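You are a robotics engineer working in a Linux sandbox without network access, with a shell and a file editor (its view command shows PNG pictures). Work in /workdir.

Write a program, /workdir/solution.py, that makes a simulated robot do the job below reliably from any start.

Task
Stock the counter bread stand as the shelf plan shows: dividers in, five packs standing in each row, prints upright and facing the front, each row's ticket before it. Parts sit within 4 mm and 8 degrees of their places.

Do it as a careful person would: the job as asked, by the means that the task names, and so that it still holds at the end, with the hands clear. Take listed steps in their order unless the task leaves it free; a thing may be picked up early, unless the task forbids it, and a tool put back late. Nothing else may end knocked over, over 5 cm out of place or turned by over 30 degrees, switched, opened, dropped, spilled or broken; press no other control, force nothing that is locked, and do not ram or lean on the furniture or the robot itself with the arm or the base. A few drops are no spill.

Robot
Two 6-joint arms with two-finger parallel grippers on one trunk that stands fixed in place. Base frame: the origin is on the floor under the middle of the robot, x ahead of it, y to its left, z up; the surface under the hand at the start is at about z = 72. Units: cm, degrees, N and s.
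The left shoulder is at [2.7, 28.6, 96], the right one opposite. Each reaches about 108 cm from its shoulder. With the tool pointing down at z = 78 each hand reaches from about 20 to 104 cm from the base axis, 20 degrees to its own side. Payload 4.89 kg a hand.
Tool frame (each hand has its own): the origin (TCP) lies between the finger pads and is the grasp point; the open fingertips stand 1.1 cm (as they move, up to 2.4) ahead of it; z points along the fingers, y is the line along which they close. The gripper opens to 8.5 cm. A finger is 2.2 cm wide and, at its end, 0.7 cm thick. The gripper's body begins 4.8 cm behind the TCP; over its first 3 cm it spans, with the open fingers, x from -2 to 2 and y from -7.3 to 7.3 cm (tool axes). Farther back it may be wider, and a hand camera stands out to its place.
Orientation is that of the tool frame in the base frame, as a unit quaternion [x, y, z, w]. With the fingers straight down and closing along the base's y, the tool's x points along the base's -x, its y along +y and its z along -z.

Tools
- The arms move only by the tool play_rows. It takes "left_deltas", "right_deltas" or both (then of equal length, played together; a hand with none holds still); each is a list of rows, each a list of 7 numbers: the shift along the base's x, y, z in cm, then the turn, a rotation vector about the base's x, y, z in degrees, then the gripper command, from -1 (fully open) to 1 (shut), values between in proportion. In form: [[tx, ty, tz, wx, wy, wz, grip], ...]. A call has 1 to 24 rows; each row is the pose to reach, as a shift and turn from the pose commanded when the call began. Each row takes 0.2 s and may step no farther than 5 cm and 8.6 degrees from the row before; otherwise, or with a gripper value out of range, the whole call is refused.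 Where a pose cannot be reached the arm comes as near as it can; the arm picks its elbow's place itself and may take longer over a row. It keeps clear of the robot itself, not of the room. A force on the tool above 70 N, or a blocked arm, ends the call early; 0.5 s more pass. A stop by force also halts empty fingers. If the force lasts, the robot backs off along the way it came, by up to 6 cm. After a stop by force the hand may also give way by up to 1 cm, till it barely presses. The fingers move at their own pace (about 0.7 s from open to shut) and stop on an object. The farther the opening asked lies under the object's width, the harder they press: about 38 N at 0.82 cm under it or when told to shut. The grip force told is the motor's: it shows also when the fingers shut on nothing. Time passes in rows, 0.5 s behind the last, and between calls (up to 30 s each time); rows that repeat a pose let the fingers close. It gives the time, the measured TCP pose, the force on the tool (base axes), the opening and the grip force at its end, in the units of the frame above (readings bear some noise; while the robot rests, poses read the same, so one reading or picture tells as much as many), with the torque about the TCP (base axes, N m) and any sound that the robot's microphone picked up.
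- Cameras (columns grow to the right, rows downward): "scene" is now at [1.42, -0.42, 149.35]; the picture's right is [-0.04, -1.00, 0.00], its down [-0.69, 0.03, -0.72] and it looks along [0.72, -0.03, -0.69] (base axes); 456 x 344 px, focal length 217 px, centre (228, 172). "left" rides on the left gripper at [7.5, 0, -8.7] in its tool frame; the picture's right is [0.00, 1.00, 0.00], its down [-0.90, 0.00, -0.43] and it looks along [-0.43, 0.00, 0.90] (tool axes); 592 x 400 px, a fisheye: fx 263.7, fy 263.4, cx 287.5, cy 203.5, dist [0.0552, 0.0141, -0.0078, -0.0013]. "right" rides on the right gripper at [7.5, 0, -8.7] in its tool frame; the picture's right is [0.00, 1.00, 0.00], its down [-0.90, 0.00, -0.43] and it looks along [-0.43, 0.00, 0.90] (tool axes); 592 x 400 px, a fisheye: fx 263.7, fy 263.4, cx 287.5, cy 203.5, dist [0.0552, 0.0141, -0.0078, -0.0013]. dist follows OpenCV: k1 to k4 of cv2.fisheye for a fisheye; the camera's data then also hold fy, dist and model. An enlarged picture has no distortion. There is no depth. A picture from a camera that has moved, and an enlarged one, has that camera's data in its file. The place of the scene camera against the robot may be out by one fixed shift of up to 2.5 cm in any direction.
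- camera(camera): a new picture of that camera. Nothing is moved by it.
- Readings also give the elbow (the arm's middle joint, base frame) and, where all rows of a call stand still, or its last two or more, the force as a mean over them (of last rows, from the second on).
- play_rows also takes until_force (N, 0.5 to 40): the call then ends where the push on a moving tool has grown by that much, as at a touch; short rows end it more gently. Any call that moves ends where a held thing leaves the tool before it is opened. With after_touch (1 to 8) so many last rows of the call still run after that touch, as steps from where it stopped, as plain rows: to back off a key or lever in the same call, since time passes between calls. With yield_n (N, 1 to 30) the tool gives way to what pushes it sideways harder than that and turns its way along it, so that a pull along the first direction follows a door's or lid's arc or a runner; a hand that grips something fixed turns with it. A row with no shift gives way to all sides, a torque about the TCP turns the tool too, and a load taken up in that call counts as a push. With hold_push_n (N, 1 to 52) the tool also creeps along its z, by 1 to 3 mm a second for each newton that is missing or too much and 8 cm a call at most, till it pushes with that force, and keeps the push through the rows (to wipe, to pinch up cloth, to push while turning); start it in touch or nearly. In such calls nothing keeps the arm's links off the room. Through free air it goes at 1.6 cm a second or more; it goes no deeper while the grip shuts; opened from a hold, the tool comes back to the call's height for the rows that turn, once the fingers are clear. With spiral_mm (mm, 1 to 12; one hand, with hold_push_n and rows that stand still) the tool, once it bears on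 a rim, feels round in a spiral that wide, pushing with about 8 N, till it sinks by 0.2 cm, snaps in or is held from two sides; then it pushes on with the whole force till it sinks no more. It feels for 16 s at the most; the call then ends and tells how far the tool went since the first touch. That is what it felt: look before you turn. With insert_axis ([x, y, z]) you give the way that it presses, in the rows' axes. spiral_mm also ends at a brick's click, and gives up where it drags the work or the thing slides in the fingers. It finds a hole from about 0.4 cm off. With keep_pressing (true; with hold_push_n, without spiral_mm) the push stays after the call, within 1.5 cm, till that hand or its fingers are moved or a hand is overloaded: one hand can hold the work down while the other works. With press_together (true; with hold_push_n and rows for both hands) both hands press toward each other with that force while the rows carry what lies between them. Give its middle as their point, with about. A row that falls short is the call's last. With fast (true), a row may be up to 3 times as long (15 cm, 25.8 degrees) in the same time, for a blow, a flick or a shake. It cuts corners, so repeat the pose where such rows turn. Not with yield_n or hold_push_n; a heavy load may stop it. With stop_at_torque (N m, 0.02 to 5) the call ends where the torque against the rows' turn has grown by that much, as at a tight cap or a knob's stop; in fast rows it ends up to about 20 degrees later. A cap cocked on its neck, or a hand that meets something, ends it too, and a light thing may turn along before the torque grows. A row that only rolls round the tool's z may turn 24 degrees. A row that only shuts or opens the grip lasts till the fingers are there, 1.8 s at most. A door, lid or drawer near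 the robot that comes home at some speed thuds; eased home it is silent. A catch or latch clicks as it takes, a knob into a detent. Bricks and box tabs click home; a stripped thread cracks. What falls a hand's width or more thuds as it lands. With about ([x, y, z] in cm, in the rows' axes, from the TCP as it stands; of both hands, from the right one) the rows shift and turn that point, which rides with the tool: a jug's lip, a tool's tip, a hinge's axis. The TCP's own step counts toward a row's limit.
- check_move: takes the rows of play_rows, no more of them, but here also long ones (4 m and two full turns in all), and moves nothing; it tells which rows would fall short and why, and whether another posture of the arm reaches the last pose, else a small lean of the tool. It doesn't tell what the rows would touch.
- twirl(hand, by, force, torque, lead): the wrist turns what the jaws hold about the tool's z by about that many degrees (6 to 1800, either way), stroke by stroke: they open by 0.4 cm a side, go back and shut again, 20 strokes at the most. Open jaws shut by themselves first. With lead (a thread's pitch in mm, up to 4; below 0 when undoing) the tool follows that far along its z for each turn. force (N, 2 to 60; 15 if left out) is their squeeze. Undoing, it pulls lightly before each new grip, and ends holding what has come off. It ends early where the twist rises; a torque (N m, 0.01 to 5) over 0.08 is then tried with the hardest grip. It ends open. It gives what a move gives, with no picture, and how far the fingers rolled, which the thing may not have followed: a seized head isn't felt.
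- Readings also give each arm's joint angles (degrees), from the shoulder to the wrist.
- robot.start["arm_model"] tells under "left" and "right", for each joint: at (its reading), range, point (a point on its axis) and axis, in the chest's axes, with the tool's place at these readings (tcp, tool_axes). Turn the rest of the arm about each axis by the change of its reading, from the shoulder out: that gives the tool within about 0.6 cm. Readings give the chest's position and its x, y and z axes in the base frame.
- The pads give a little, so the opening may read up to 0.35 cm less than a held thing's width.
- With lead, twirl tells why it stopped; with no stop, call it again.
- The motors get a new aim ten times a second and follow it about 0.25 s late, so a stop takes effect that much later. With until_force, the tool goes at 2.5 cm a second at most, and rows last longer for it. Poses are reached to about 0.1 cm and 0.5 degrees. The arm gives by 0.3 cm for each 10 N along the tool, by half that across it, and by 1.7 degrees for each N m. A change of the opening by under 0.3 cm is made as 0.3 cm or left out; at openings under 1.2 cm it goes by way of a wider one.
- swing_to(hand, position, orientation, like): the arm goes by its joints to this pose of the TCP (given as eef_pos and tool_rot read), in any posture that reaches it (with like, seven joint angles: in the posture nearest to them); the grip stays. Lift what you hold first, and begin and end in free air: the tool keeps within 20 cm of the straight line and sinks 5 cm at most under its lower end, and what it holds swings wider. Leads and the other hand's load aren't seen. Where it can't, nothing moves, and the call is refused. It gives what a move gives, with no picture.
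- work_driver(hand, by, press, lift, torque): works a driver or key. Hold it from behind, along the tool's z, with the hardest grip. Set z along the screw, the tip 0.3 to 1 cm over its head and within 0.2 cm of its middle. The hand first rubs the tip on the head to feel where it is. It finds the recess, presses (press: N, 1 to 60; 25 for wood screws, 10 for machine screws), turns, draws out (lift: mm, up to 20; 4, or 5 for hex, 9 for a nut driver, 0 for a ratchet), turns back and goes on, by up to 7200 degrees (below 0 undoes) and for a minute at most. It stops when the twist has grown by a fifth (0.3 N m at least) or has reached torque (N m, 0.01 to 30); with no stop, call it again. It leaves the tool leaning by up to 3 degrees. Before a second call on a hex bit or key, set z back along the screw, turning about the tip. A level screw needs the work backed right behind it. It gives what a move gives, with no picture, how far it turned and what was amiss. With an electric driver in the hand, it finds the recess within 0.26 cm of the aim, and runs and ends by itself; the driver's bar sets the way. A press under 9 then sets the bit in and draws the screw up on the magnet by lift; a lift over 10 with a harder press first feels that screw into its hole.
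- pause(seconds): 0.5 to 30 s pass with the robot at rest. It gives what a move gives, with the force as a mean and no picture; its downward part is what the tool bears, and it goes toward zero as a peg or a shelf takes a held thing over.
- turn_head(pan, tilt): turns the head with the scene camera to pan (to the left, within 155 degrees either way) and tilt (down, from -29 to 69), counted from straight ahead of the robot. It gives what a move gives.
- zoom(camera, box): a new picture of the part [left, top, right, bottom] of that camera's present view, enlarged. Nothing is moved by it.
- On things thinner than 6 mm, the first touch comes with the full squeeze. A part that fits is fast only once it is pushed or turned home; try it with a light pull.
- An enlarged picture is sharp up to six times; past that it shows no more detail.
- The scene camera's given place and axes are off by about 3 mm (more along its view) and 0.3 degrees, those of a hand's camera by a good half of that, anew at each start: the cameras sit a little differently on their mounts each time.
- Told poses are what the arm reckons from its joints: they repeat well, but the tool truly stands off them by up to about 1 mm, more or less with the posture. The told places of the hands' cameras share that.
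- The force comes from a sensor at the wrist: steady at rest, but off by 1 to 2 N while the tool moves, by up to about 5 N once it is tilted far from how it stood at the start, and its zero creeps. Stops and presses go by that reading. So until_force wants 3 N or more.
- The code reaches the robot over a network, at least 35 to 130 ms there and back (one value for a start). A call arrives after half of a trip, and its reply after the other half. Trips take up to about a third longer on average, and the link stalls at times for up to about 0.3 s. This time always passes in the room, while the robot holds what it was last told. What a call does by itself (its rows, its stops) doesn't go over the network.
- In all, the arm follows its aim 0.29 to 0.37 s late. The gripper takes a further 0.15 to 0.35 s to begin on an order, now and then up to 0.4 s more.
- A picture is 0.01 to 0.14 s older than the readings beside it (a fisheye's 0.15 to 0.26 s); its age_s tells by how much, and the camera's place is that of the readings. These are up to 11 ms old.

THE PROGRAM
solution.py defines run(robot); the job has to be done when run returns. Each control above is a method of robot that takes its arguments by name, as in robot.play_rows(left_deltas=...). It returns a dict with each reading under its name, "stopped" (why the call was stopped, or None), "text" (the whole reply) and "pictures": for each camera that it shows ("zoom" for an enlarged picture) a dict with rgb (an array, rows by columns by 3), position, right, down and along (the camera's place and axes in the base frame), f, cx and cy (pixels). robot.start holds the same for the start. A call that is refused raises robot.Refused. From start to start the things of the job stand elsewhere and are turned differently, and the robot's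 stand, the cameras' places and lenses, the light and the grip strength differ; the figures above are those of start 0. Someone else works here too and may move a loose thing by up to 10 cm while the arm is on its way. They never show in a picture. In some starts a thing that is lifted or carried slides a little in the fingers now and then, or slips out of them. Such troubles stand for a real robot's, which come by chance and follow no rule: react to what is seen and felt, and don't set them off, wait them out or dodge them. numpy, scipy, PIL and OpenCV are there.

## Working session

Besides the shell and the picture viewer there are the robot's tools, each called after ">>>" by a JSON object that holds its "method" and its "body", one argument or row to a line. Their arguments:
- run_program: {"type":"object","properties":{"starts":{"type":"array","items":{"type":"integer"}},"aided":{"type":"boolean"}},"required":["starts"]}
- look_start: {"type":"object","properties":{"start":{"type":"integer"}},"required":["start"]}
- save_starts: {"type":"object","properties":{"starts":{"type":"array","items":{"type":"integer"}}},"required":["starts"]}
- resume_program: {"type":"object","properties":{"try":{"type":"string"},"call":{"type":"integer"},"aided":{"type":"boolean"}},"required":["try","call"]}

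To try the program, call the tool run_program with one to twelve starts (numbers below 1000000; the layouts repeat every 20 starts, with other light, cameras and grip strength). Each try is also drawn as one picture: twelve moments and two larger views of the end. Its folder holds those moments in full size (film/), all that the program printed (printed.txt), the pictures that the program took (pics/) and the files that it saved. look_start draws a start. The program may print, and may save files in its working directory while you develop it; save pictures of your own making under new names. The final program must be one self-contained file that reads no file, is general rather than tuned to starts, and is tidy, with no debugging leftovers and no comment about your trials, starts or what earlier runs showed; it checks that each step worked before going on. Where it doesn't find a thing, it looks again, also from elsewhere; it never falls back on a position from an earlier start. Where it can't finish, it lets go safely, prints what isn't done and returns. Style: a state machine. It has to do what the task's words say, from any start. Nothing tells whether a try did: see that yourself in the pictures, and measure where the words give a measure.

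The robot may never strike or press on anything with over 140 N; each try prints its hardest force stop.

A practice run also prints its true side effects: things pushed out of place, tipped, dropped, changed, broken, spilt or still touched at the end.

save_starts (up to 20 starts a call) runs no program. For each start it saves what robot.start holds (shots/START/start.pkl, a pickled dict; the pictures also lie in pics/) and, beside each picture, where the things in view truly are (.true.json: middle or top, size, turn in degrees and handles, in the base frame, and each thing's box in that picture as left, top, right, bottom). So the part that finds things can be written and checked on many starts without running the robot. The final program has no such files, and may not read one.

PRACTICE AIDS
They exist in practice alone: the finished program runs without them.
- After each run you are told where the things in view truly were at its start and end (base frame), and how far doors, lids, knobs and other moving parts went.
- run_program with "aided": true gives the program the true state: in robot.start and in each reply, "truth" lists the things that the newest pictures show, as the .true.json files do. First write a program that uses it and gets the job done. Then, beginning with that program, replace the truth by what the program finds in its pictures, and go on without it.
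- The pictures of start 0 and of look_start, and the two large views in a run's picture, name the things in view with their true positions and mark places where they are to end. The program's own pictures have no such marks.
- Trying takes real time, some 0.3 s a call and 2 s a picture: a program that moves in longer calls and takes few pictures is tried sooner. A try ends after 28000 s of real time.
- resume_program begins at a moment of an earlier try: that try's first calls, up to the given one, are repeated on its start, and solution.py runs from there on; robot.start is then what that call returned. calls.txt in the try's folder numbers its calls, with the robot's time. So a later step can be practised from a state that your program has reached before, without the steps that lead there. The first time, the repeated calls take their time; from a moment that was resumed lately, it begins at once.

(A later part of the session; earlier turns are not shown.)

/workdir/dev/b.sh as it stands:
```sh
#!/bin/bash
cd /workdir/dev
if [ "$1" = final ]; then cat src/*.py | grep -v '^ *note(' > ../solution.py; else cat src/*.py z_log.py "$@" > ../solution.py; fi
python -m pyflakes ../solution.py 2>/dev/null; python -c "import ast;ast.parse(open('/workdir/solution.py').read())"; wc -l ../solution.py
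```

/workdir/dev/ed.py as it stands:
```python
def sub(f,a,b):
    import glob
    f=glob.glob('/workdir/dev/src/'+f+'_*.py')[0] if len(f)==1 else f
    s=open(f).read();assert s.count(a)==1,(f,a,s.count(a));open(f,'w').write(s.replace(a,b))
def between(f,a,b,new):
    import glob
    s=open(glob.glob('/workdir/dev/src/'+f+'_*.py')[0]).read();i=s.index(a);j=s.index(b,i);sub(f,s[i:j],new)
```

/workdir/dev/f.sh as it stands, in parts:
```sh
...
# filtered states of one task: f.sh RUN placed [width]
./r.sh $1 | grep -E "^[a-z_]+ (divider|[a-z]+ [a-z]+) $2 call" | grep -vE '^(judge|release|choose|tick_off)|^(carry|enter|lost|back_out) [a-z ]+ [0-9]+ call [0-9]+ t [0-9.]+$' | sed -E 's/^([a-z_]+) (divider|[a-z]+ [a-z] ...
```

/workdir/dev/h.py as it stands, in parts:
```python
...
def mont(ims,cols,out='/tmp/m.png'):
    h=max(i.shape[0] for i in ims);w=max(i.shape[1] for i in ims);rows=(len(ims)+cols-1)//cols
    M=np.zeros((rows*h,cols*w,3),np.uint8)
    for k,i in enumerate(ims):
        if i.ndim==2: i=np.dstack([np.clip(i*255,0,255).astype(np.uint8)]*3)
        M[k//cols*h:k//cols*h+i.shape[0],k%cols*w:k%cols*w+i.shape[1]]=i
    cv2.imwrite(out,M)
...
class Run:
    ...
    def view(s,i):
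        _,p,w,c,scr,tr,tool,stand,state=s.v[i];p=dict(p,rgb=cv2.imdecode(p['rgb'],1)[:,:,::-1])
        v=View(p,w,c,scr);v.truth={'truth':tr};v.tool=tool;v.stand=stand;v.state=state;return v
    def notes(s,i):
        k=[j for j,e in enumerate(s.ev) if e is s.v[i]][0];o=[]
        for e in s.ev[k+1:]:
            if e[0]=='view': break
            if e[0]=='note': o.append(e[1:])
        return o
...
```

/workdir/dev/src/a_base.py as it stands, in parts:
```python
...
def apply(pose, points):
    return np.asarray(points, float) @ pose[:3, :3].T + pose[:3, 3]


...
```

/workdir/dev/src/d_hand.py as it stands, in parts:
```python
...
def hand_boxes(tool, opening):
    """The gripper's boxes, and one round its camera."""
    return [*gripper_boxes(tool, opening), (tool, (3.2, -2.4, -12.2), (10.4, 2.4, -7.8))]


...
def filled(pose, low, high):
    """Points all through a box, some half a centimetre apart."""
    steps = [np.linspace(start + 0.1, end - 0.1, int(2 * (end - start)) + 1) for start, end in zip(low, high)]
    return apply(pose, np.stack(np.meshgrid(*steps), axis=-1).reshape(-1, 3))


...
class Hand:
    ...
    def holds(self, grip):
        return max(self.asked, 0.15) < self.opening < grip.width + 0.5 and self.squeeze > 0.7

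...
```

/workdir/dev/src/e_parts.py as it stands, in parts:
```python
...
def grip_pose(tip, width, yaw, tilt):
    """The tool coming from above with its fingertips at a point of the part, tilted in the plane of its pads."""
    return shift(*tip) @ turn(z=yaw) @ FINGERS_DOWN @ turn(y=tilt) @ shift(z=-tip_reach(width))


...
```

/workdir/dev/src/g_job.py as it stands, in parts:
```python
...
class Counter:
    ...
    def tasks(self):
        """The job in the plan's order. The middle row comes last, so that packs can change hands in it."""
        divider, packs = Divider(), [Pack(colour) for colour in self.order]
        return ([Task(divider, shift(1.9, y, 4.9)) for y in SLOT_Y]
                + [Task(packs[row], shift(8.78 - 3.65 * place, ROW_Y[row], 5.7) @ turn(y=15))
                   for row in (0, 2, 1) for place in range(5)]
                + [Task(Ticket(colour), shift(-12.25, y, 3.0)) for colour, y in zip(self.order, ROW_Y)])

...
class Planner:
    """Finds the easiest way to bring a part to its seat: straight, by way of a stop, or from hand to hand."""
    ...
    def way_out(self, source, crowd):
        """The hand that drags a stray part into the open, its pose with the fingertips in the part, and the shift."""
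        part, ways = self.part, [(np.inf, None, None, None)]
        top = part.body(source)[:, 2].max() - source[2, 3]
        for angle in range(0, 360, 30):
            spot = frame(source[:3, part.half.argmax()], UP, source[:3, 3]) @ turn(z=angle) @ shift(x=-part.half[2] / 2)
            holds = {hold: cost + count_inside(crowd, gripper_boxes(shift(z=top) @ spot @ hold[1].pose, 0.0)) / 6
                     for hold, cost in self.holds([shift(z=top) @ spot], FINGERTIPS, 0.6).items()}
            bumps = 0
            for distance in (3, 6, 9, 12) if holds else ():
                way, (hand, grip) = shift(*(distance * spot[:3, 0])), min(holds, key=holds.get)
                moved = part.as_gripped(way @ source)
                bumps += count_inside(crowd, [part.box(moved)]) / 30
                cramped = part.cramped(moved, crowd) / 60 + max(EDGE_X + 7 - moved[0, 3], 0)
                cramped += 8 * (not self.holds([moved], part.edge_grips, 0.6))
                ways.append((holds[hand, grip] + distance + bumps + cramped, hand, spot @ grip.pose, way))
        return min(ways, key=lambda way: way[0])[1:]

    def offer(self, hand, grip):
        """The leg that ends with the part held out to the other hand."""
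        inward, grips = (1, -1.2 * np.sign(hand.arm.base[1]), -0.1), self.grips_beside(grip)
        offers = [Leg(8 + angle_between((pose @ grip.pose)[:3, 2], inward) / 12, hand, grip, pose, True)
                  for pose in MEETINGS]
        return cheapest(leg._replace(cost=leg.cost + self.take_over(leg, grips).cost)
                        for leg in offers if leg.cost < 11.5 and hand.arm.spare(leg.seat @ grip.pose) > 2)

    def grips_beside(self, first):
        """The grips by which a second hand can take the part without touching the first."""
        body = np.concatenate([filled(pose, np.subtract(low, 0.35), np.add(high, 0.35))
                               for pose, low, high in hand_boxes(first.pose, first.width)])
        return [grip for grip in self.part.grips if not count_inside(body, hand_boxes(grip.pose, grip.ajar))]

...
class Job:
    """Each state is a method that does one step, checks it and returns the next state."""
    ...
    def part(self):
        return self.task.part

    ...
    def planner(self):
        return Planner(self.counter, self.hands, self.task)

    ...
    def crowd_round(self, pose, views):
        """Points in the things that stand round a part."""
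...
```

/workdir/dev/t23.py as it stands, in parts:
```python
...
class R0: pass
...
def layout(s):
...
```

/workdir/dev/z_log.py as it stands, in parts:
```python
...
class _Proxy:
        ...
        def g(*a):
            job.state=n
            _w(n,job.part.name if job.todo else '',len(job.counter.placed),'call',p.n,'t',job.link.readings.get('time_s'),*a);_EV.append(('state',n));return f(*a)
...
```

>>> {"method": "run_program", "body": {
  "starts": [0,1,3,4,17],
  "aided": true
}}

```text
start 0: the program ran to its end; ended at 288 s after 140 calls; force stops 0; side effects: none; picture: runs/041_start0/film.png
truly, at the start (base frame, cm): counter bread stand middle [76.9, -5.5, 76.0], turned -95.0 degrees; row divider middle [80.9, -47.7, 75.3], turned -74.0 degrees; row divider middle [81.8, -51.2, 75.3], turned -74.0 degrees; fresh soft roll pack middle [68.1, -35.3, 75.7], turned -86.0 degrees; fresh soft roll pack middle [73.3, -34.9, 75.7], turned -86.0 degrees; fresh soft roll pack middle [78.5, -34.5, 75.7], turned -86.0 degrees; fresh soft roll pack middle [83.7, -34.0, 75.7], turned -86.0 degrees; fresh soft roll pack middle [88.8, -33.6, 75.7], turned -86.0 degrees; soft roll ticket middle [98.6, -41.4, 75.0], turned -122.0 degrees; fresh milk roll pack middle [69.3, 40.7, 75.7], turned -88.0 degrees; fresh milk roll pack middle [74.5, 41.0, 75.7], turned -88.0 degrees; fresh milk roll pack middle [79.7, 41.2, 75.7], turned -88.0 degrees; fresh milk roll pack middle [84.9, 41.5, 75.7], turned -88.0 degrees; fresh milk roll pack middle [90.0, 41.7, 75.7], turned -88.0 degrees; milk roll ticket middle [106.7, -28.5, 75.0], turned -122.0 degrees; fresh bean roll pack middle [69.9, 28.2, 75.7], turned -88.0 degrees
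truly, at the end (base frame, cm): counter bread stand middle [76.9, -5.5, 76.0], turned -95.0 degrees; row divider middle [79.4, 0.6, 76.9], turned -95.0 degrees; row divider middle [78.3, -11.9, 76.9], turned -95.0 degrees; fresh soft roll pack middle [68.1, -35.3, 75.7], turned -86.0 degrees; fresh soft roll pack middle [73.3, -34.9, 75.7], turned -86.0 degrees; fresh soft roll pack middle [78.5, -34.5, 75.7], turned -86.0 degrees; fresh soft roll pack middle [83.7, -34.0, 75.7], turned -86.0 degrees; fresh soft roll pack middle [88.8, -33.6, 75.7], turned -86.0 degrees; soft roll ticket middle [98.6, -41.4, 75.0], turned -122.0 degrees; fresh milk roll pack middle [69.3, 40.7, 75.7], turned -88.0 degrees; fresh milk roll pack middle [74.5, 41.0, 75.7], turned -88.0 degrees; fresh milk roll pack middle [79.7, 41.2, 75.7], turned -88.0 degrees; fresh milk roll pack middle [84.9, 41.5, 75.7], turned -88.0 degrees; fresh milk roll pack middle [90.0, 41.7, 75.7], turned -88.0 degrees; milk roll ticket middle [106.7, -28.5, 75.0], turned -122.0 degrees; fresh bean roll pack middle [69.9, 28.2, 75.7], turned -88.0 degrees
The stand is stocked.

start 1: the program ran to its end; ended at 497 s after 226 calls; force stops 0; side effects: none; picture: runs/041_start1/film.png
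truly, at the start (base frame, cm): counter bread stand middle [83.8, -2.8, 76.0], turned -90.0 degrees; row divider middle [74.5, -49.7, 75.3], turned -102.0 degrees; row divider middle [73.7, -53.2, 75.3], turned -102.0 degrees; fresh soft roll pack middle [62.1, -34.8, 75.7], turned -94.0 degrees; fresh soft roll pack middle [67.3, -35.1, 75.7], turned -94.0 degrees; fresh soft roll pack middle [72.5, -35.4, 75.7], turned -94.0 degrees; fresh soft roll pack middle [77.7, -35.7, 75.7], turned -94.0 degrees; fresh soft roll pack middle [82.8, -36.0, 75.7], turned -94.0 degrees; soft roll ticket middle [96.5, -42.3, 75.0], turned -108.0 degrees; fresh milk roll pack middle [65.0, 38.3, 75.7], turned -76.0 degrees; fresh milk roll pack middle [70.0, 39.6, 75.7], turned -76.0 degrees; fresh milk roll pack middle [75.0, 40.8, 75.7], turned -76.0 degrees; fresh milk roll pack middle [80.1, 42.1, 75.7], turned -76.0 degrees; fresh milk roll pack middle [85.0, 43.4, 75.7], turned -77.0 degrees; milk roll ticket middle [101.2, -27.8, 75.0], turned -108.0 degrees; fresh bean roll pack middle [68.0, 26.2, 75.7], turned -76.0 degrees
truly, at the end (base frame, cm): counter bread stand middle [83.8, -2.8, 76.0], turned -90.0 degrees; row divider middle [85.7, 3.5, 76.9], turned -90.0 degrees; row divider middle [85.7, -9.1, 76.9], turned 90.0 degrees; fresh soft roll pack middle [62.1, -34.8, 75.7], turned -94.0 degrees; fresh soft roll pack middle [67.3, -35.1, 75.7], turned -94.0 degrees; fresh soft roll pack middle [72.5, -35.4, 75.7], turned -94.0 degrees; fresh soft roll pack middle [77.7, -35.7, 75.7], turned -94.0 degrees; fresh soft roll pack middle [82.8, -36.0, 75.7], turned -94.0 degrees; soft roll ticket middle [96.5, -42.3, 75.0], turned -108.0 degrees; fresh milk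 roll pack middle [65.0, 38.3, 75.7], turned -76.0 degrees; fresh milk roll pack middle [70.0, 39.6, 75.7], turned -76.0 degrees; fresh milk roll pack middle [75.0, 40.8, 75.7], turned -76.0 degrees; fresh milk roll pack middle [80.1, 42.1, 75.7], turned -76.0 degrees; fresh milk roll pack middle [85.0, 43.4, 75.7], turned -77.0 degrees; milk roll ticket middle [101.2, -27.8, 75.0], turned -108.0 degrees; fresh bean roll pack middle [68.0, 26.2, 75.7], turned -76.0 degrees
The stand is stocked.

start 3: the program ran to its end; ended at 257 s after 129 calls; force stops 0; side effects: none; picture: runs/041_start3/film.png
truly, at the start (base frame, cm): counter bread stand middle [82.2, 1.1, 76.0], turned 170.0 degrees; row divider middle [79.6, -39.9, 75.3], turned -81.0 degrees; row divider middle [80.1, -43.4, 75.3], turned -81.0 degrees; fresh soft roll pack middle [67.1, -25.4, 75.7], turned -87.0 degrees; fresh soft roll pack middle [72.3, -25.1, 75.7], turned -87.0 degrees; fresh soft roll pack middle [77.4, -24.8, 75.7], turned -87.0 degrees; fresh soft roll pack middle [82.6, -24.4, 75.7], turned -87.0 degrees; fresh soft roll pack middle [87.7, -24.1, 75.7], turned -87.0 degrees; soft roll ticket middle [98.0, -35.5, 75.0], turned -123.0 degrees; fresh milk roll pack middle [73.0, 43.0, 75.7], turned -91.0 degrees; fresh milk roll pack middle [78.2, 42.9, 75.7], turned -92.0 degrees; fresh milk roll pack middle [83.4, 42.8, 75.7], turned -91.0 degrees; fresh milk roll pack middle [88.6, 42.7, 75.7], turned -91.0 degrees; fresh milk roll pack middle [93.7, 42.6, 75.7], turned -92.0 degrees; milk roll ticket middle [106.3, -22.7, 75.0], turned -123.0 degrees; fresh bean roll pack middle [72.7, 30.5, 75.7], turned -91.0 degrees
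truly, at the end (base frame, cm): counter bread stand middle [82.2, 1.1, 76.0], turned 170.0 degrees; row divider middle [88.1, -1.9, 76.9], turned -10.0 degrees; row divider middle [75.7, 0.3, 76.9], turned 170.0 degrees; fresh soft roll pack middle [67.1, -25.4, 75.7], turned -87.0 degrees; fresh soft roll pack middle [72.3, -25.1, 75.7], turned -87.0 degrees; fresh soft roll pack middle [77.4, -24.8, 75.7], turned -87.0 degrees; fresh soft roll pack middle [82.6, -24.4, 75.7], turned -87.0 degrees; fresh soft roll pack middle [87.7, -24.1, 75.7], turned -87.0 degrees; soft roll ticket middle [98.0, -35.5, 75.0], turned -123.0 degrees; fresh milk roll pack middle [73.0, 43.0, 75.7], turned -91.0 degrees; fresh milk roll pack middle [78.2, 42.9, 75.7], turned -92.0 degrees; fresh milk roll pack middle [83.4, 42.8, 75.7], turned -91.0 degrees; fresh milk roll pack middle [88.6, 42.7, 75.7], turned -91.0 degrees; fresh milk roll pack middle [93.7, 42.6, 75.7], turned -92.0 degrees; milk roll ticket middle [106.3, -22.7, 75.0], turned -123.0 degrees; fresh bean roll pack middle [72.7, 30.5, 75.7], turned -91.0 degrees
The stand is stocked.

start 4: the program ran to its end; ended at 387 s after 194 calls; force stops 0; side effects: none; picture: runs/041_start4/film.png
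truly, at the start (base frame, cm): counter bread stand middle [78.3, -0.5, 76.0], turned -171.0 degrees; row divider middle [71.1, -39.1, 75.3], turned -118.0 degrees; row divider middle [69.4, -42.3, 75.3], turned -118.0 degrees; fresh soft roll pack middle [60.6, -24.9, 75.7], turned -90.0 degrees; fresh soft roll pack middle [65.8, -24.8, 75.7], turned -90.0 degrees; fresh soft roll pack middle [71.0, -24.7, 75.7], turned -90.0 degrees; fresh soft roll pack middle [76.2, -24.7, 75.7], turned -90.0 degrees; fresh soft roll pack middle [81.3, -24.6, 75.7], turned -90.0 degrees; soft roll ticket middle [95.4, -38.7, 75.0], turned -86.0 degrees; fresh milk roll pack middle [71.6, 41.9, 75.7], turned -82.0 degrees; fresh milk roll pack middle [76.8, 42.7, 75.7], turned -82.0 degrees; fresh milk roll pack middle [81.9, 43.4, 75.7], turned -82.0 degrees; fresh milk roll pack middle [87.0, 44.2, 75.7], turned -82.0 degrees; fresh milk roll pack middle [92.1, 44.9, 75.7], turned -83.0 degrees; milk roll ticket middle [94.3, -23.6, 75.0], turned -86.0 degrees; fresh bean roll pack middle [73.4, 29.5, 75.7], turned -82.0 degrees
truly, at the end (base frame, cm): counter bread stand middle [78.3, -0.5, 76.0], turned -171.0 degrees; row divider middle [84.8, -1.4, 76.9], turned -171.0 degrees; row divider middle [72.4, -3.3, 76.9], turned -171.0 degrees; fresh soft roll pack middle [60.6, -24.9, 75.7], turned -90.0 degrees; fresh soft roll pack middle [65.8, -24.8, 75.7], turned -90.0 degrees; fresh soft roll pack middle [71.0, -24.7, 75.7], turned -90.0 degrees; fresh soft roll pack middle [76.2, -24.7, 75.7], turned -90.0 degrees; fresh soft roll pack middle [81.3, -24.6, 75.7], turned -90.0 degrees; soft roll ticket middle [95.4, -38.7, 75.0], turned -86.0 degrees; fresh milk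 roll pack middle [71.6, 41.9, 75.7], turned -82.0 degrees; fresh milk roll pack middle [76.8, 42.7, 75.7], turned -82.0 degrees; fresh milk roll pack middle [81.9, 43.4, 75.7], turned -82.0 degrees; fresh milk roll pack middle [87.0, 44.2, 75.7], turned -82.0 degrees; fresh milk roll pack middle [92.1, 44.9, 75.7], turned -83.0 degrees; milk roll ticket middle [94.3, -23.6, 75.0], turned -86.0 degrees; fresh bean roll pack middle [73.4, 29.5, 75.7], turned -82.0 degrees
The stand is stocked.

start 17: the program ran to its end; ended at 236 s after 121 calls; force stops 0; side effects: none; picture: runs/041_start17/film.png
truly, at the start (base frame, cm): counter bread stand middle [81.2, 2.2, 76.0], turned -91.0 degrees; row divider middle [74.1, -42.1, 75.3], turned -102.0 degrees; row divider middle [73.4, -45.7, 75.3], turned -102.0 degrees; fresh soft roll pack middle [65.0, -28.9, 75.7], turned -86.0 degrees; fresh soft roll pack middle [70.1, -28.5, 75.7], turned -86.0 degrees; fresh soft roll pack middle [75.3, -28.0, 75.7], turned -86.0 degrees; fresh soft roll pack middle [80.5, -27.6, 75.7], turned -86.0 degrees; fresh soft roll pack middle [85.6, -27.2, 75.7], turned -86.0 degrees; soft roll ticket middle [102.0, -37.9, 75.0], turned -75.0 degrees; fresh milk roll pack middle [63.9, 42.5, 75.7], turned -90.0 degrees; fresh milk roll pack middle [69.1, 42.5, 75.7], turned -91.0 degrees; fresh milk roll pack middle [74.3, 42.4, 75.7], turned -90.0 degrees; fresh milk roll pack middle [79.5, 42.4, 75.7], turned -90.0 degrees; fresh milk roll pack middle [84.6, 42.4, 75.7], turned -91.0 degrees; milk roll ticket middle [98.0, -23.2, 75.0], turned -75.0 degrees; fresh bean roll pack middle [63.9, 30.0, 75.7], turned -90.0 degrees
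truly, at the end (base frame, cm): counter bread stand middle [81.2, 2.2, 76.0], turned -90.0 degrees; row divider middle [83.1, 8.5, 76.9], turned -90.0 degrees; row divider middle [83.0, -4.1, 76.9], turned -90.0 degrees; fresh soft roll pack middle [65.0, -28.9, 75.7], turned -86.0 degrees; fresh soft roll pack middle [70.1, -28.5, 75.7], turned -86.0 degrees; fresh soft roll pack middle [75.3, -28.0, 75.7], turned -86.0 degrees; fresh soft roll pack middle [80.5, -27.6, 75.7], turned -86.0 degrees; fresh soft roll pack middle [85.6, -27.2, 75.7], turned -86.0 degrees; soft roll ticket middle [102.0, -37.9, 75.0], turned -75.0 degrees; fresh milk roll pack middle [63.9, 42.5, 75.7], turned -90.0 degrees; fresh milk roll pack middle [69.1, 42.5, 75.7], turned -91.0 degrees; fresh milk roll pack middle [74.3, 42.4, 75.7], turned -90.0 degrees; fresh milk roll pack middle [79.5, 42.4, 75.7], turned -90.0 degrees; fresh milk roll pack middle [84.6, 42.4, 75.7], turned -91.0 degrees; milk roll ticket middle [98.0, -23.2, 75.0], turned -75.0 degrees; fresh bean roll pack middle [63.9, 30.0, 75.7], turned -90.0 degrees
The stand is stocked.
```

```bash
cd /workdir/dev; python k.py '041*' | sed -E 's/\{v[0-9]+ [0-9.]+ \([^)]*\) r[^ ]* y[^ ]* /{/g; s/<(leg|seize)[^>]*>//g; s/ (carry|align|grasp)//g' | cut -c1-700
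```

```text
041_start0 find 
approach@36  {e0.0 t0} <INJ [-1.13 0. -1.2 0. -6.41 0. ]>  {e1.7 t7} perch <sag 2.27> back_out show <shown 0 [-1.38 -0. -1.2 0.02 -6.32 0.06]> level show <shown 0 [-1.33 -0. -1.05 -0. -0.86 0. ]> {e0.0 t1} perch <sag 0.16> <wall 0.14> insert verify {e0.1 t0} tick_off find 
approach@80  {e0.1 t0} <INJ [ 1.61 0. -0.19 0. -16.14 0. ]>  {e1.5 t16} perch <sag 3.01> back_out show <shown 0 [ 1.04 0. -0.27 0.01 -16.64 0.04]> level show <shown 0 [ 1.33 -0. -0.83 0. -0.85 0.05]> {e0.1 t1} perch <sag 0.2> <wall 0.01> insert back_out show <shown 0 [ 0.06 -0. 0.13 0.02 0.35 0.08]> {e0.1 t0} perch <sag 0.07> <wall 0.11> insert verify {e0.1 t0} tick_off inspect END divider (2.0 6.3 4.9 y0 t0) (2.0 -6.3 4.9 y0 t0)
041_start1 find 
approach@36  {e0.3 t0} <INJ [-0.02 0. -0.21 0. 23.7 0. ]>  
lost@44 trace {{find 
approach@69  {e0.3 t0}  {e0.3 t0} perch <sag 0.14> <wall -0.57> insert back_out show <shown 0 [ 0.62 0. -0.26 0. -4.99 0.01]> {e0.2 t5} perch <sag 0.7> <wall -0.11> insert verify {e0.0 t0} tick_off find 
approach@117  {e0.5 t11} <INJ [ 1.81 0. -1.17 0. -15.22 0. ]>  {e2.1 t15} perch <sag 2.93> back_out show <shown 0 [ 1.33 -0. -1.33 0. -21.63 0.> level show <shown 0 [ 1.56 -0. -1.7 -0.01 -0.34 0.08]> {e0.3 t1} perch <sag -0.17> <wall 0.0> insert back_out show <shown 0 [ 0.01 0. -2.18 0. 7.82 -0.> level show <shown 0 [ 0. -0. -2.08 -0.02 1.08 0.08]> <THUD call> 
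lost@166 trace {e0.1 t90} 
approach@173 drag <drag 11.92 10.0 [-2.58 1.53] 0.14> trace {e0.2 t90} 
approach@187   check_offer take_over  {e0.1 t180} perch <sag 0.06> <wall 0.13> insert verify {e0.1 t180} tick_off inspect END divider (1.9 6.3 4.9 y0 t0) (1.9 -6.3 4.9 y180 t180)
041_start17 find 
approach@34  {e0.2 t0} <INJ [ 0.86 0. -1.36 0. 14.88 0. ]>  {e1.7 t15} perch <sag 5.7> back_out show <shown 0 [ 1.4 -0. -1.4 -0. 11.86 0.> level show <shown 0 [ 1.32 0.01 -1.08 0.06 1.44 -0.19]> {e0.1 t2} perch <sag 0.19> <wall -0.03> insert verify {e0.1 t0} tick_off 
approach@77  {e0.1 t0} <INJ [-0.8 0. -0.6 0. 23.23 0. ]>  {e1.1 t23} perch <sag 4.17> back_out show <shown 0 [-0.3 -0. -0.71 -0.01 22.9 0.02]> level show <shown 0 [-0.76 0. -0.69 0.01 0.35 0.04]> {e0.0 t1} perch <sag 0.05> <wall 0.01> insert verify {e0.2 t0} tick_off inspect END divider (1.9 6.3 4.9 y0 t0) (1.8 -6.3 4.9 y0 t0)
041_start3 find 
approach@34  {e0.3 t0} <INJ [-1.02 0. -1.1 0. 6.61 0. ]>  {e1.3 t7} perch <sag 0.21> <wall -0.8> insert back_out show <shown 0 [-0.77 0. -0.94 0. 3.32 0.04]> {e0.2 t3} perch <sag 0.69> <wall 0.02> insert verify {e0.1 t0} tick_off find 
approach@81  {e0.2 t0} <INJ [ 0.52 0. -2.01 0. 14.36 0. ]>  {e2.0 t11} perch <sag 2.71> back_out show <shown 0 [ 0.97 -0.01 -1.79 -0.01 4.14 0.07]> {e0.3 t4} perch <sag 6.09> back_out show <shown 0 [ 0.99 0. -1.81 0.01 3.44 -0.05]> {e0.3 t4} perch <sag 0.56> <wall 0.14> insert verify {e0.2 t0} tick_off inspect END divider (1.9 6.3 4.9 y180 t0) (1.9 -6.3 4.9 y0 t0)
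041_start4 find 
approach@34  {e0.2 t0} <INJ [-1.37 0. -0.4 0. 8.76 0. ]>  {e1.5 t9} perch <sag 1.64> back_out show <shown 0 [-1.14 0.01 -0.61 -0.03 8.97 0.11]> level show <shown 0 [-1.38 0. -0.74 -0.01 0.43 0.05]> {e0.2 t1} perch <sag 5.44> back_out show <shown 0 [-1.34 0. -0.73 -0. 0.4 0. ]> {e0.2 t1} perch <sag -0.18> <wall 0.14> insert verify {e0.0 t0} tick_off 
approach@89  {e0.2 t0} <INJ [ -0.02 0. -1.71 0. -17.53 0. ]>  {e1.8 t17} perch <sag 4.43> back_out show <shown 0 [ -0.64 -0. -1.95 -0. -16.89 -0.01]> level show <shown 0 [-0.56 0. -1.68 0. -2.44 -0.05]> {e0.2 t2} perch <sag 0.35> <wall -0.1> insert back_out show <shown 0 [ 0.16 -0. -0.18 -0. 0.3 0.> {e0.2 t0} perch <sag -0.2> <wall 0.1> insert back_out show <shown 0 [-0.01 0. -0.18 -0.01 0.59 -0.04]> {e0.2 t1} perch <sag 5.36> back_out show <shown 0 [-0.06 -0. -0.16 0. -0.29 -0.03]> {e0.2 t0} perch <sag 5.34> back_out show <shown 0 [-0.08 0. -0.15 -0. -0.51 0. ]> {e0.2 t1} perch <sag -0.04> <wall 0.03> insert verify {e0.1 t0} tick_off inspect END divider (1.9 6.3 4.9 y0 t0) (1.8 -6.3 4.9 y0 
```

```bash
cd /workdir/dev; awk '/^perch divider 1/{n++} n==2' /workdir/runs/041_start1/res.txt | awk '/^lost/{exit} {print}' | sed 's/  */ /g' | cut -c1-150; echo;  awk '/^perch divider 0/{n++} n==1' /workdir/runs/041_start1/res.txt | awk '/^show/{exit} {print}' | grep -v STOP | sed 's/  */ /g' | cut -c1-150
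```

```text
perch divider 1 call 145 t 286.5
 T TRUE [ 1.11 -6.4 7.3 ] y1 t6 h[75.7, 82.8] hand [ 1.25 -6.38 6.97] 0.5 [-0.1 -0.1 0.2] [-0.04 -0.02 -0.03]
 STOP call 147 stopped in row 11 (right hand): the force on the tool change ([83.79, -9.2, 81.34], [0.2, 0.0, 1.8]) 
 T TRUE [ 1.11 -6.4 6.1 ] y1 t6 h[74.5, 81.6] hand [ 1.19 -6.41 5.82] 0.5 [0.2 0. 1.8] [0.03 0.16 0. ]
 STOP call 148 stopped in row 3 (right hand): the force on the tool changed ([83.78, -9.19, 81.33], [-0.2, -0.3, 1.1]) 
 T TRUE [ 1.11 -6.4 6.1 ] y1 t6 h[74.5, 81.7] hand [ 1.19 -6.4 5.81] 0.5 [-0.2 -0.3 1.1] [0.04 0.06 0. ]
 sag -0.17 [-0.2 -0.3 1.1] TRUE [ 1.11 -6.4 6.1 ] y1 t6 h[74.5, 81.7]
 T TRUE [ 1.11 -6.4 6. ] y1 t6 h[74.4, 81.7] hand [ 1.21 -6.4 5.83] 0.5 [ 0. -0.3 0.1] [0.04 0. 0. ]
 T TRUE [ 1.11 -6.4 6. ] y1 t6 h[74.4, 81.7] hand [ 1.23 -6.35 5.97] 0.1 [-0.4 -0. 0.1] [ 0. -0.06 0. ]
 T TRUE [ 1.11 -6.3 6. ] y0 t6 h[74.4, 81.7] hand [ 1.34 -6.35 5.96] 0.1 [-0.4 -0.2 0.2] [ 0.02 -0.06 -0.01]
 sides 0.08 0
feel_wall divider 1 call 151 t 301.4
 T TRUE [ 1.11 -6.3 7. ] y0 t3 h[76.0, 82.0] hand [ 0.99 -6.38 8.96] 0.3 [ 0.1 0.4 -0.8] [-0.06 -0. -0.02]
 STOP call 153 stopped in row 15 (right hand): the force on the tool change ([85.42, -9.13, 82.6], [-0.8, 0.1, -0.1]) 
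 T TRUE [ 1.81 -6.3 7. ] y0 t3 h[76.0, 82.0] hand [ 1.77 -6.35 8.93] 0.3 [-0.8 0.1 -0.1] [-0.06 -0.03 -0.04]
 STOP call 154 stopped in row 4 (right hand): the force on the tool changed ([85.42, -9.12, 82.6], [-1.0, 0.1, 0.0]) 
 T TRUE [ 1.81 -6.3 7. ] y0 t3 h[76.0, 82.0] hand [ 1.77 -6.34 8.93] 0.3 [-1. 0.1 0. ] [-0.06 -0.04 -0.04]
 wall 0.0 [-1. 0.1 0. ]
insert divider 1 call 154 t 308.6
 STOP call 155 stopped in row 13 (right hand): the force on the tool change ([85.38, -9.13, 81.52], [0.0, 0.3, 1.4]) 
 T TRUE [ 1.81 -6.3 5.9 ] y0 t3 h[74.9, 80.9] hand [ 1.73 -6.35 7.85] 0.3 [-0. 0.3 1.4] [-0.03 0.1 0. ]
 in [-0.32 0.01 2.94] [0. 0.3 1.4] TRUE [ 1.81 -6.3 5.9 ] y0 t3 h[74.9, 80.9]
back_out divider 1 call 155 t 311.9
 T TRUE [ 1.91 -6.3 14. ] y0 t2 h[83.1, 89.0] hand [ 1.82 -6.37 15.97] 0.2 [-0.1 0.4 -0.7] [-0.07 -0.01 -0.02]
show divider 1 call 156 t 315.1
 view 29
 shown 0 [ 0.01 0. -2.18 0. 7.82 -0. ]
level divider 1 call 159 t 319.1
show divider 1 call 162 t 328.2
 view 30
 shown 0 [ 0. -0. -2.08 -0.02 1.08 0.08]
carry divider 1 call 165 t 331.0
 STOP call 166 stopped in row 5 (right hand): the held thing left the tool; ([70.8, -2.84, 95.59], [-0.1, 0.3, -0.5]) TRUE [-16.5 -0.02 0.1 ] y-89 t90
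 THUD call 166

perch divider 0 call 79 t 147.5
 T TRUE [1.5 6.2 6.9] y0 t6 h[75.4, 82.4] hand [1.74 6.2 7.2 ] -0.2 [0.4 1.1 0.5] [-0.05 0.06 0.08]
 T TRUE [1.5 6.2 5.9] y0 t6 h[74.4, 81.5] hand [1.75 6.2 6.24] -0.2 [2. 1.3 0.9] [-0.1 0.06 0.09]
 T TRUE [1.5 6.2 6. ] y0 t5 h[74.5, 81.5] hand [1.72 6.22 6.3 ] -0.1 [1.2 1.1 0.9] [-0.06 0.1 0.05]
 sag 0.14 [1.2 1.1 0.9] TRUE [1.5 6.2 6. ] y0 t5 h[74.5, 81.5]
 T TRUE [1.7 6.2 5.7] y0 t5 h[74.4, 81.1] hand [1.72 6.22 6.31] -0.1 [0.1 0.6 0.3] [-0.08 0.02 0. ]
 T TRUE [1.7 6.2 5.7] y0 t5 h[74.4, 81.1] hand [1.61 6.11 6.13] -0.1 [0.1 0.8 0.5] [-0.1 0.03 -0.01]
 T TRUE [1.7 6.2 5.7] y0 t5 h[74.4, 81.1] hand [1.61 6.2 6.13] 0.0 [-0.1 3.1 0.5] [-0.03 0.04 0.02]
 sides 0.21 0
feel_wall divider 0 call 85 t 161.0
 T TRUE [1.6 6.3 8.9] y0 t6 h[77.3, 84.5] hand [1.43 6.28 9.24] 0.1 [ 0.4 1.1 -0.3] [-0.16 0.06 -0.09]
 T TRUE [1.8 6.3 8.9] y0 t6 h[77.3, 84.5] hand [1.6 6.29 9.27] 0.1 [-0.1 1.1 -0.4] [-0.17 0.01 -0.07]
 T TRUE [1.8 6.3 8.9] y0 t6 h[77.4, 84.5] hand [1.6 6.3 9.28] -0.0 [-0. 1. -0.5] [-0.16 0.05 -0.09]
 T TRUE [1.8 6.3 9. ] y0 t6 h[77.4, 84.5] hand [1.61 6.31 9.3 ] -0.0 [-0.3 0.9 -0.2] [-0.15 -0.01 -0.1 ]
 T TRUE [1.8 6.3 8.9] y0 t6 h[77.3, 84.5] hand [1.58 6.3 9.23] 0.1 [-0.1 0.9 0. ] [-0.15 0.07 -0.07]
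 wall -0.57 [-0.1 0.9 0. ]
insert divider 0 call 90 t 168.7
 T TRUE [1.7 6.3 7.6] y0 t11 h[75.2, 84.1] hand [1.53 6.27 7.9 ] -0.1 [ 0.5 0.6 -0.5] [-0.12 0.06 -0.04]
 in [-0.37 -0.1 2.66] [ 0.5 0.6 -0.5] TRUE [1.7 6.3 7.6] y0 t11 h[75.2, 84.1]
back_out divider 0 call 91 t 172.2
 T TRUE [ 1.7 6.4 16.2] y0 t10 h[83.8, 92.6] hand [ 1.5 6.38 16.44] -0.0 [ 0.3 0.7 -0.6] [-0.12 0.01 -0.06]
```

```bash
cd /workdir/dev; cat t75.py; python t75.py 2>&1 | cut -c1-200 | tail -12
```

```text
# offline replay of logged divider traces: planner + way_out
_m5=__name__;__name__='x'
exec(open('t23.py').read())
for run,I in (('038_start12',(15,18,36)),('038_start6',(15,21,37)),('038_start7',(15,36))):
  R=Run(run);s=int(run.split('start')[1])%20;C,H,src=layout(s);r=R0();r.start=H[0].link.readings
  for i in I:
   for gone in (0,1):
    P=[x[1] for x in R.notes(i) if x[0]=='part'][0][2];J=Job(r);J.counter=C;C.stand=R.v[i][7];J.todo=C.tasks()
    if gone: J.part.sightings=lambda v:[]
    crowd=J.crowd_round(P,[R.view(j) for j in(i-2,i-1,i)]);pl=J.planner();leg=pl.first_leg(P,crowd,J.failures);h,tool,way=pl.way_out(P,crowd)
    print(run,i,gone,P[:3,3].round(),'touches %.0f'%leg.touches,way[:2,3].round(1),'then %.0f'%pl.first_leg(way@P,crowd,J.failures).touches)
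038_start12 36 0 [ 67. -34.  72.] touches 203 [ 6.  -0.6] then 239
038_start12 36 1 [ 67. -34.  72.] touches 203 [ 6.  -0.6] then 239
038_start6 15 0 [ 72. -48.  72.] touches 215 [ 1.5 -2.6] then 12
038_start6 15 1 [ 72. -48.  72.] touches 215 [ 1.5 -2.6] then 0
038_start6 21 0 [ 77. -49.  72.] touches 29 [ 3. -0.] then 0
038_start6 21 1 [ 77. -49.  72.] touches 13 [ 3. -0.] then 0
038_start6 37 0 [ 73. -48.  72.] touches 73 [ 2.6 -1.5] then 1
038_start6 37 1 [ 73. -48.  72.] touches 73 [ 2.6 -1.5] then 1
038_start7 15 0 [ 70. -31.  72.] touches 167 [-6.   0.4] then 0
038_start7 15 1 [ 70. -31.  72.] touches 167 [-6.   0.4] then 0
038_start7 36 0 [ 67. -31.  72.] touches 102 [-3.   0.2] then 0
038_start7 36 1 [ 67. -31.  72.] touches 102 [-3.   0.2] then 0
```

```bash
cd /workdir/dev; sed -i 's/for distance in (3, 6, 9, 12) if holds/for distance in (1.5, 3, 6, 9, 12) if holds/' src/g_job.py; python t75.py 2>&1 | cut -c1-200 | awk '$3==1'; sed -i 's|part.cramped(moved, crowd) / 60|part.cramped(moved, crowd) / 30|' src/g_job.py;  python t75.py 2>&1 | cut -c1-200 | awk '$3==1'; sed -i 's|part.cramped(moved, crowd) / 30|part.cramped(moved, crowd) / 60|' src/g_job.py
```

```text
038_start12 15 1 [ 72. -37.  72.] touches 195 [0.9 1.2] then 312
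038_start12 18 1 [ 70. -36.  72.] touches 221 [ 3.  -0.3] then 221
038_start12 36 1 [ 67. -34.  72.] touches 203 [ 6.  -0.6] then 239
038_start6 15 1 [ 72. -48.  72.] touches 215 [ 1.5 -2.6] then 0
038_start6 21 1 [ 77. -49.  72.] touches 13 [ 0.7 -1.3] then 0
038_start6 37 1 [ 73. -48.  72.] touches 73 [ 2.6 -1.5] then 1
038_start7 15 1 [ 70. -31.  72.] touches 167 [-6.   0.4] then 0
038_start7 36 1 [ 67. -31.  72.] touches 102 [-3.   0.2] then 0
038_start12 15 1 [ 72. -37.  72.] touches 195 [0.9 1.2] then 312
038_start12 18 1 [ 70. -36.  72.] touches 221 [ 3.  -0.3] then 221
038_start12 36 1 [ 67. -34.  72.] touches 203 [ 6.  -0.6] then 239
038_start6 15 1 [ 72. -48.  72.] touches 215 [ 1.5 -2.6] then 0
038_start6 21 1 [ 77. -49.  72.] touches 13 [ 0.7 -1.3] then 0
038_start6 37 1 [ 73. -48.  72.] touches 73 [-6.   0.1] then 0
038_start7 15 1 [ 70. -31.  72.] touches 167 [-9.   0.5] then 0
038_start7 36 1 [ 67. -31.  72.] touches 102 [-3.   0.2] then 0
```

```bash
cd /workdir/dev; cat > t84.py <<'E'
__name__='x'
exec(open('t23.py').read())
R=Run('038_start12');C,H,src=layout(12);r=R0();r.start=H[0].link.readings;ims=[]
for i in (15,18,36):
    P=[x[1] for x in R.notes(i) if x[0]=='part'][0][2];J=Job(r);J.counter=C;C.stand=R.v[i][7];J.todo=C.tasks()
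    J.part.sightings=lambda v:[]
    crowd=J.crowd_round(P,[R.view(j) for j in(i-2,i-1,i)]);pl=J.planner()
    im=np.full((400,400,3),255,np.uint8);px=lambda p:(int(200-8*(p[1]+35)),int(200-8*(p[0]-70)))
    for p in crowd[np.argsort(crowd[:,2])]: cv2.circle(im,px(p),2,(int(30*(p[2]-72)),100,200-int(20*(p[2]-72))),-1)
    cv2.polylines(im,[np.array([px(p) for p in apply(P,[(-10.85,0,-2.5),(10.85,0,-2.5),(10.85,0,2.5),(-10.85,0,2.5)])])],True,(0,0,0));ims.append(im)
    print(i,[(h.side[0],J.part.edge_grips.index(g),round(c,1),round(pl.offer(h,g).cost,1),int((P@g.pose)[0,3])) for (h,g),c in pl.holds([P],J.part.edge_grips,0.6).items() if J.part.edge_grips.index(g)%3==2])
mont(ims,3)
E
python t84.py | sed 's/np.float64//g'
```

```text
15 [('r', 2, (0.2), (9.3), 62)]
18 [('r', 5, (0.2), (9.3), 61)]
36 [('l', 11, (1.6), (9.9), 58), ('r', 11, (0.3), (9.3), 58)]
```

View /tmp/m.png

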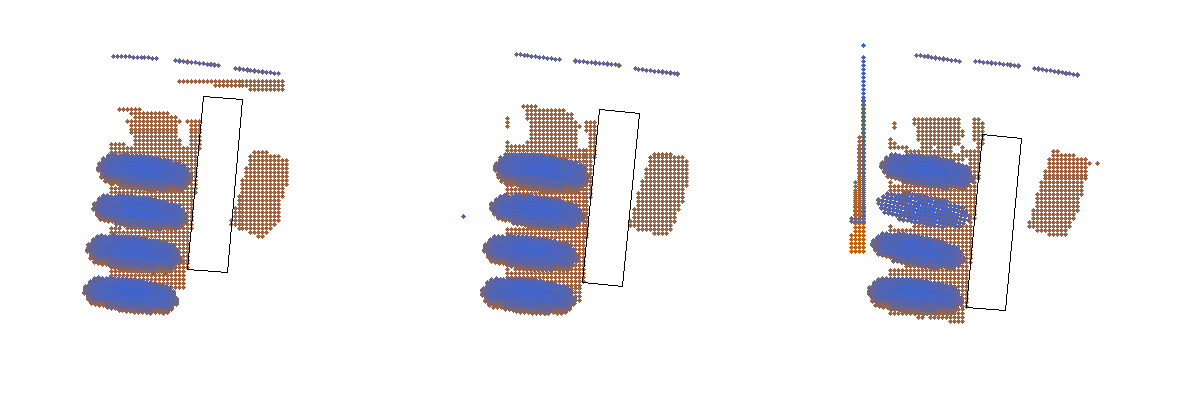

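```bash
cd /workdir/dev; cat > /tmp/e.py <<'E'
from ed import sub
sub('e','''grip_pose((-x, 0, -0.7), 5.0, 0, 0), 5.0, 6.4, 4.45)
                  for side in (-90, 90) for yaw in (0, 180) for x in (6, 7.5, 9)]''','''grip_pose((x, 0, -0.7), 5.0, 0, 0), 5.0, 6.4, 4.45, 2 * (x > 0))
                  for side in (-90, 90) for yaw in (0, 180) for x in (-9, -7.5, -6, 9)]''')
E
PYTHONPATH=. python /tmp/e.py; sed -i 's/%3==2/%4 in(0,3)/' t84.py; python t84.py | sed 's/np.float64//g'; time python t75.py 2>&1 | cut -c1-200 | awk '$3==1'; python - <<'E'
__name__='x'
exec(open('t23.py').read())
C,H,src=layout(12);t=C.tasks()[0];P=Planner(C,H,t)
for k in (0,2,3):
    g=t.part.edge_grips[k];body=np.concatenate([filled(*b) for b in hand_boxes(g.pose,5)])
    from scipy.spatial import cKDTree
    print(k,[(t.part.grips.index(o),round(cKDTree(body).query(np.concatenate([filled(*b) for b in hand_boxes(o.pose,2.5)]))[0].min(),1)) for o in P.grips_beside(g)])
E
```

```text
15 [('r', 0, (0.2), (9.3), 62), ('r', 3, (1.2), (9.3), 80)]
18 [('r', 4, (0.2), (9.3), 61), ('r', 7, (1.2), (9.3), 79)]
36 [('l', 11, (2.6), (9.9), 58), ('l', 12, (1.6), (9.9), 58), ('r', 12, (0.3), (9.3), 58), ('r', 15, (1.2), (9.3), 76)]
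038_start12 15 1 [ 72. -37.  72.] touches 0 [0.9 1.2] then 0
038_start12 18 1 [ 70. -36.  72.] touches 28 [ 3.  -0.3] then 0
038_start12 36 1 [ 67. -34.  72.] touches 44 [ 6.  -0.6] then 0
038_start6 15 1 [ 72. -48.  72.] touches 215 [ 1.5 -2.6] then 0
038_start6 21 1 [ 77. -49.  72.] touches 13 [ 0.7 -1.3] then 0
038_start6 37 1 [ 73. -48.  72.] touches 73 [ 2.6 -1.5] then 1
038_start7 15 1 [ 70. -31.  72.] touches 167 [-6.   0.4] then 0
038_start7 36 1 [ 67. -31.  72.] touches 102 [-3.   0.2] then 0
0 [(0, np.float64(3.7)), (1, np.float64(1.9)), (4, np.float64(4.2)), (5, np.float64(5.7)), (6, np.float64(6.7)), (7, np.float64(6.8))]
2 [(0, np.float64(1.5)), (4, np.float64(1.5)), (5, np.float64(2.9)), (6, np.float64(4.2)), (7, np.float64(4.2))]
3 [(0, np.float64(3.5)), (1, np.float64(3.5)), (2, np.float64(3.6)), (3, np.float64(3.8)), (4, np.float64(3.5)), (5, np.float64(1.9))]
real	0m56.735s
user	0m58.794s
sys	0m0.309s
```

```bash
cd /workdir/dev; sed -i 's/for distance in (1.5, 3, 6, 9, 12) if holds/for distance in (3, 6, 9, 12) if holds/' src/g_job.py; cat x_drop.py x8.py; ./b.sh x_drop.py x8.py
```

```text
# ---- DEV: injected drops
_RNG=[None];_PLAN=[None]
def _plan(job):
    if _PLAN[0] is None:
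        r=_RNG[0]=np.random.default_rng(int(job.link.robot.start['pictures']['scene']['rgb'].sum())+SEED)
        _PLAN[0]=WHEN(r);_w('   dropplan',_PLAN[0])
    return _PLAN[0]
AT=lambda r,L:r.uniform(1,12) if r.random()<.6 else r.uniform(10,25)
_carry=Job.carry
def _dcarry(self):
    k=20-len(self.todo)
    if k not in _plan(self): return _carry(self)
    _PLAN[0].remove(k);r=_RNG[0];hand=self.hand
    hand.go(shift(z=3)@hand.pose,1)
    def play(poses,opening=None,**o):
        d=np.cumsum([apart(a,b)[0] for a,b in zip([hand.pose]+poses,poses)])
        at=AT(r,d[-1])
        j=min(int(np.searchsorted(d,at)),20);origin=hand.pose;g=[1-2*x/FULL_OPENING for x in(hand.asked,self.leg.grip.width+.9)]
        rows=[[*(p-origin)[:3,3].tolist(),*untwist(p@inverse(origin))[3:].tolist(),g[i>=j]] for i,p in enumerate((poses+poses[-1:]*3)[:j+3])]
        self.link.call('play_rows',**{hand.side+'_deltas':rows});self.link.call('pause',seconds=1);hand.grip(hand.asked);_w('   DROP',at,d[-1]);return 'x'
    hand.play=lambda *a,**k:(hand.__dict__.pop('play'),play(*a,**k))[1]
    hand.travel(self.lookout())
    return self.lost
Job.carry=_dcarry
SEED=5
WHEN=lambda r:[18,19]
AT=lambda r,L:r.uniform(8,L*.95) if r.random()<.6 else r.uniform(8,18)
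_tasks=Counter.tasks
Counter.tasks=lambda s:_tasks(s)[:2]
_cr=Job.crowd_round
def _crowd(s,pose,views):
    t=s.todo;s.todo=t+_tasks(s.counter)[2:]
    try: return _cr(s,pose,views)
    finally: s.todo=t
Job.crowd_round=_crowd
Job.VISITS=8
2090 ../solution.py
```

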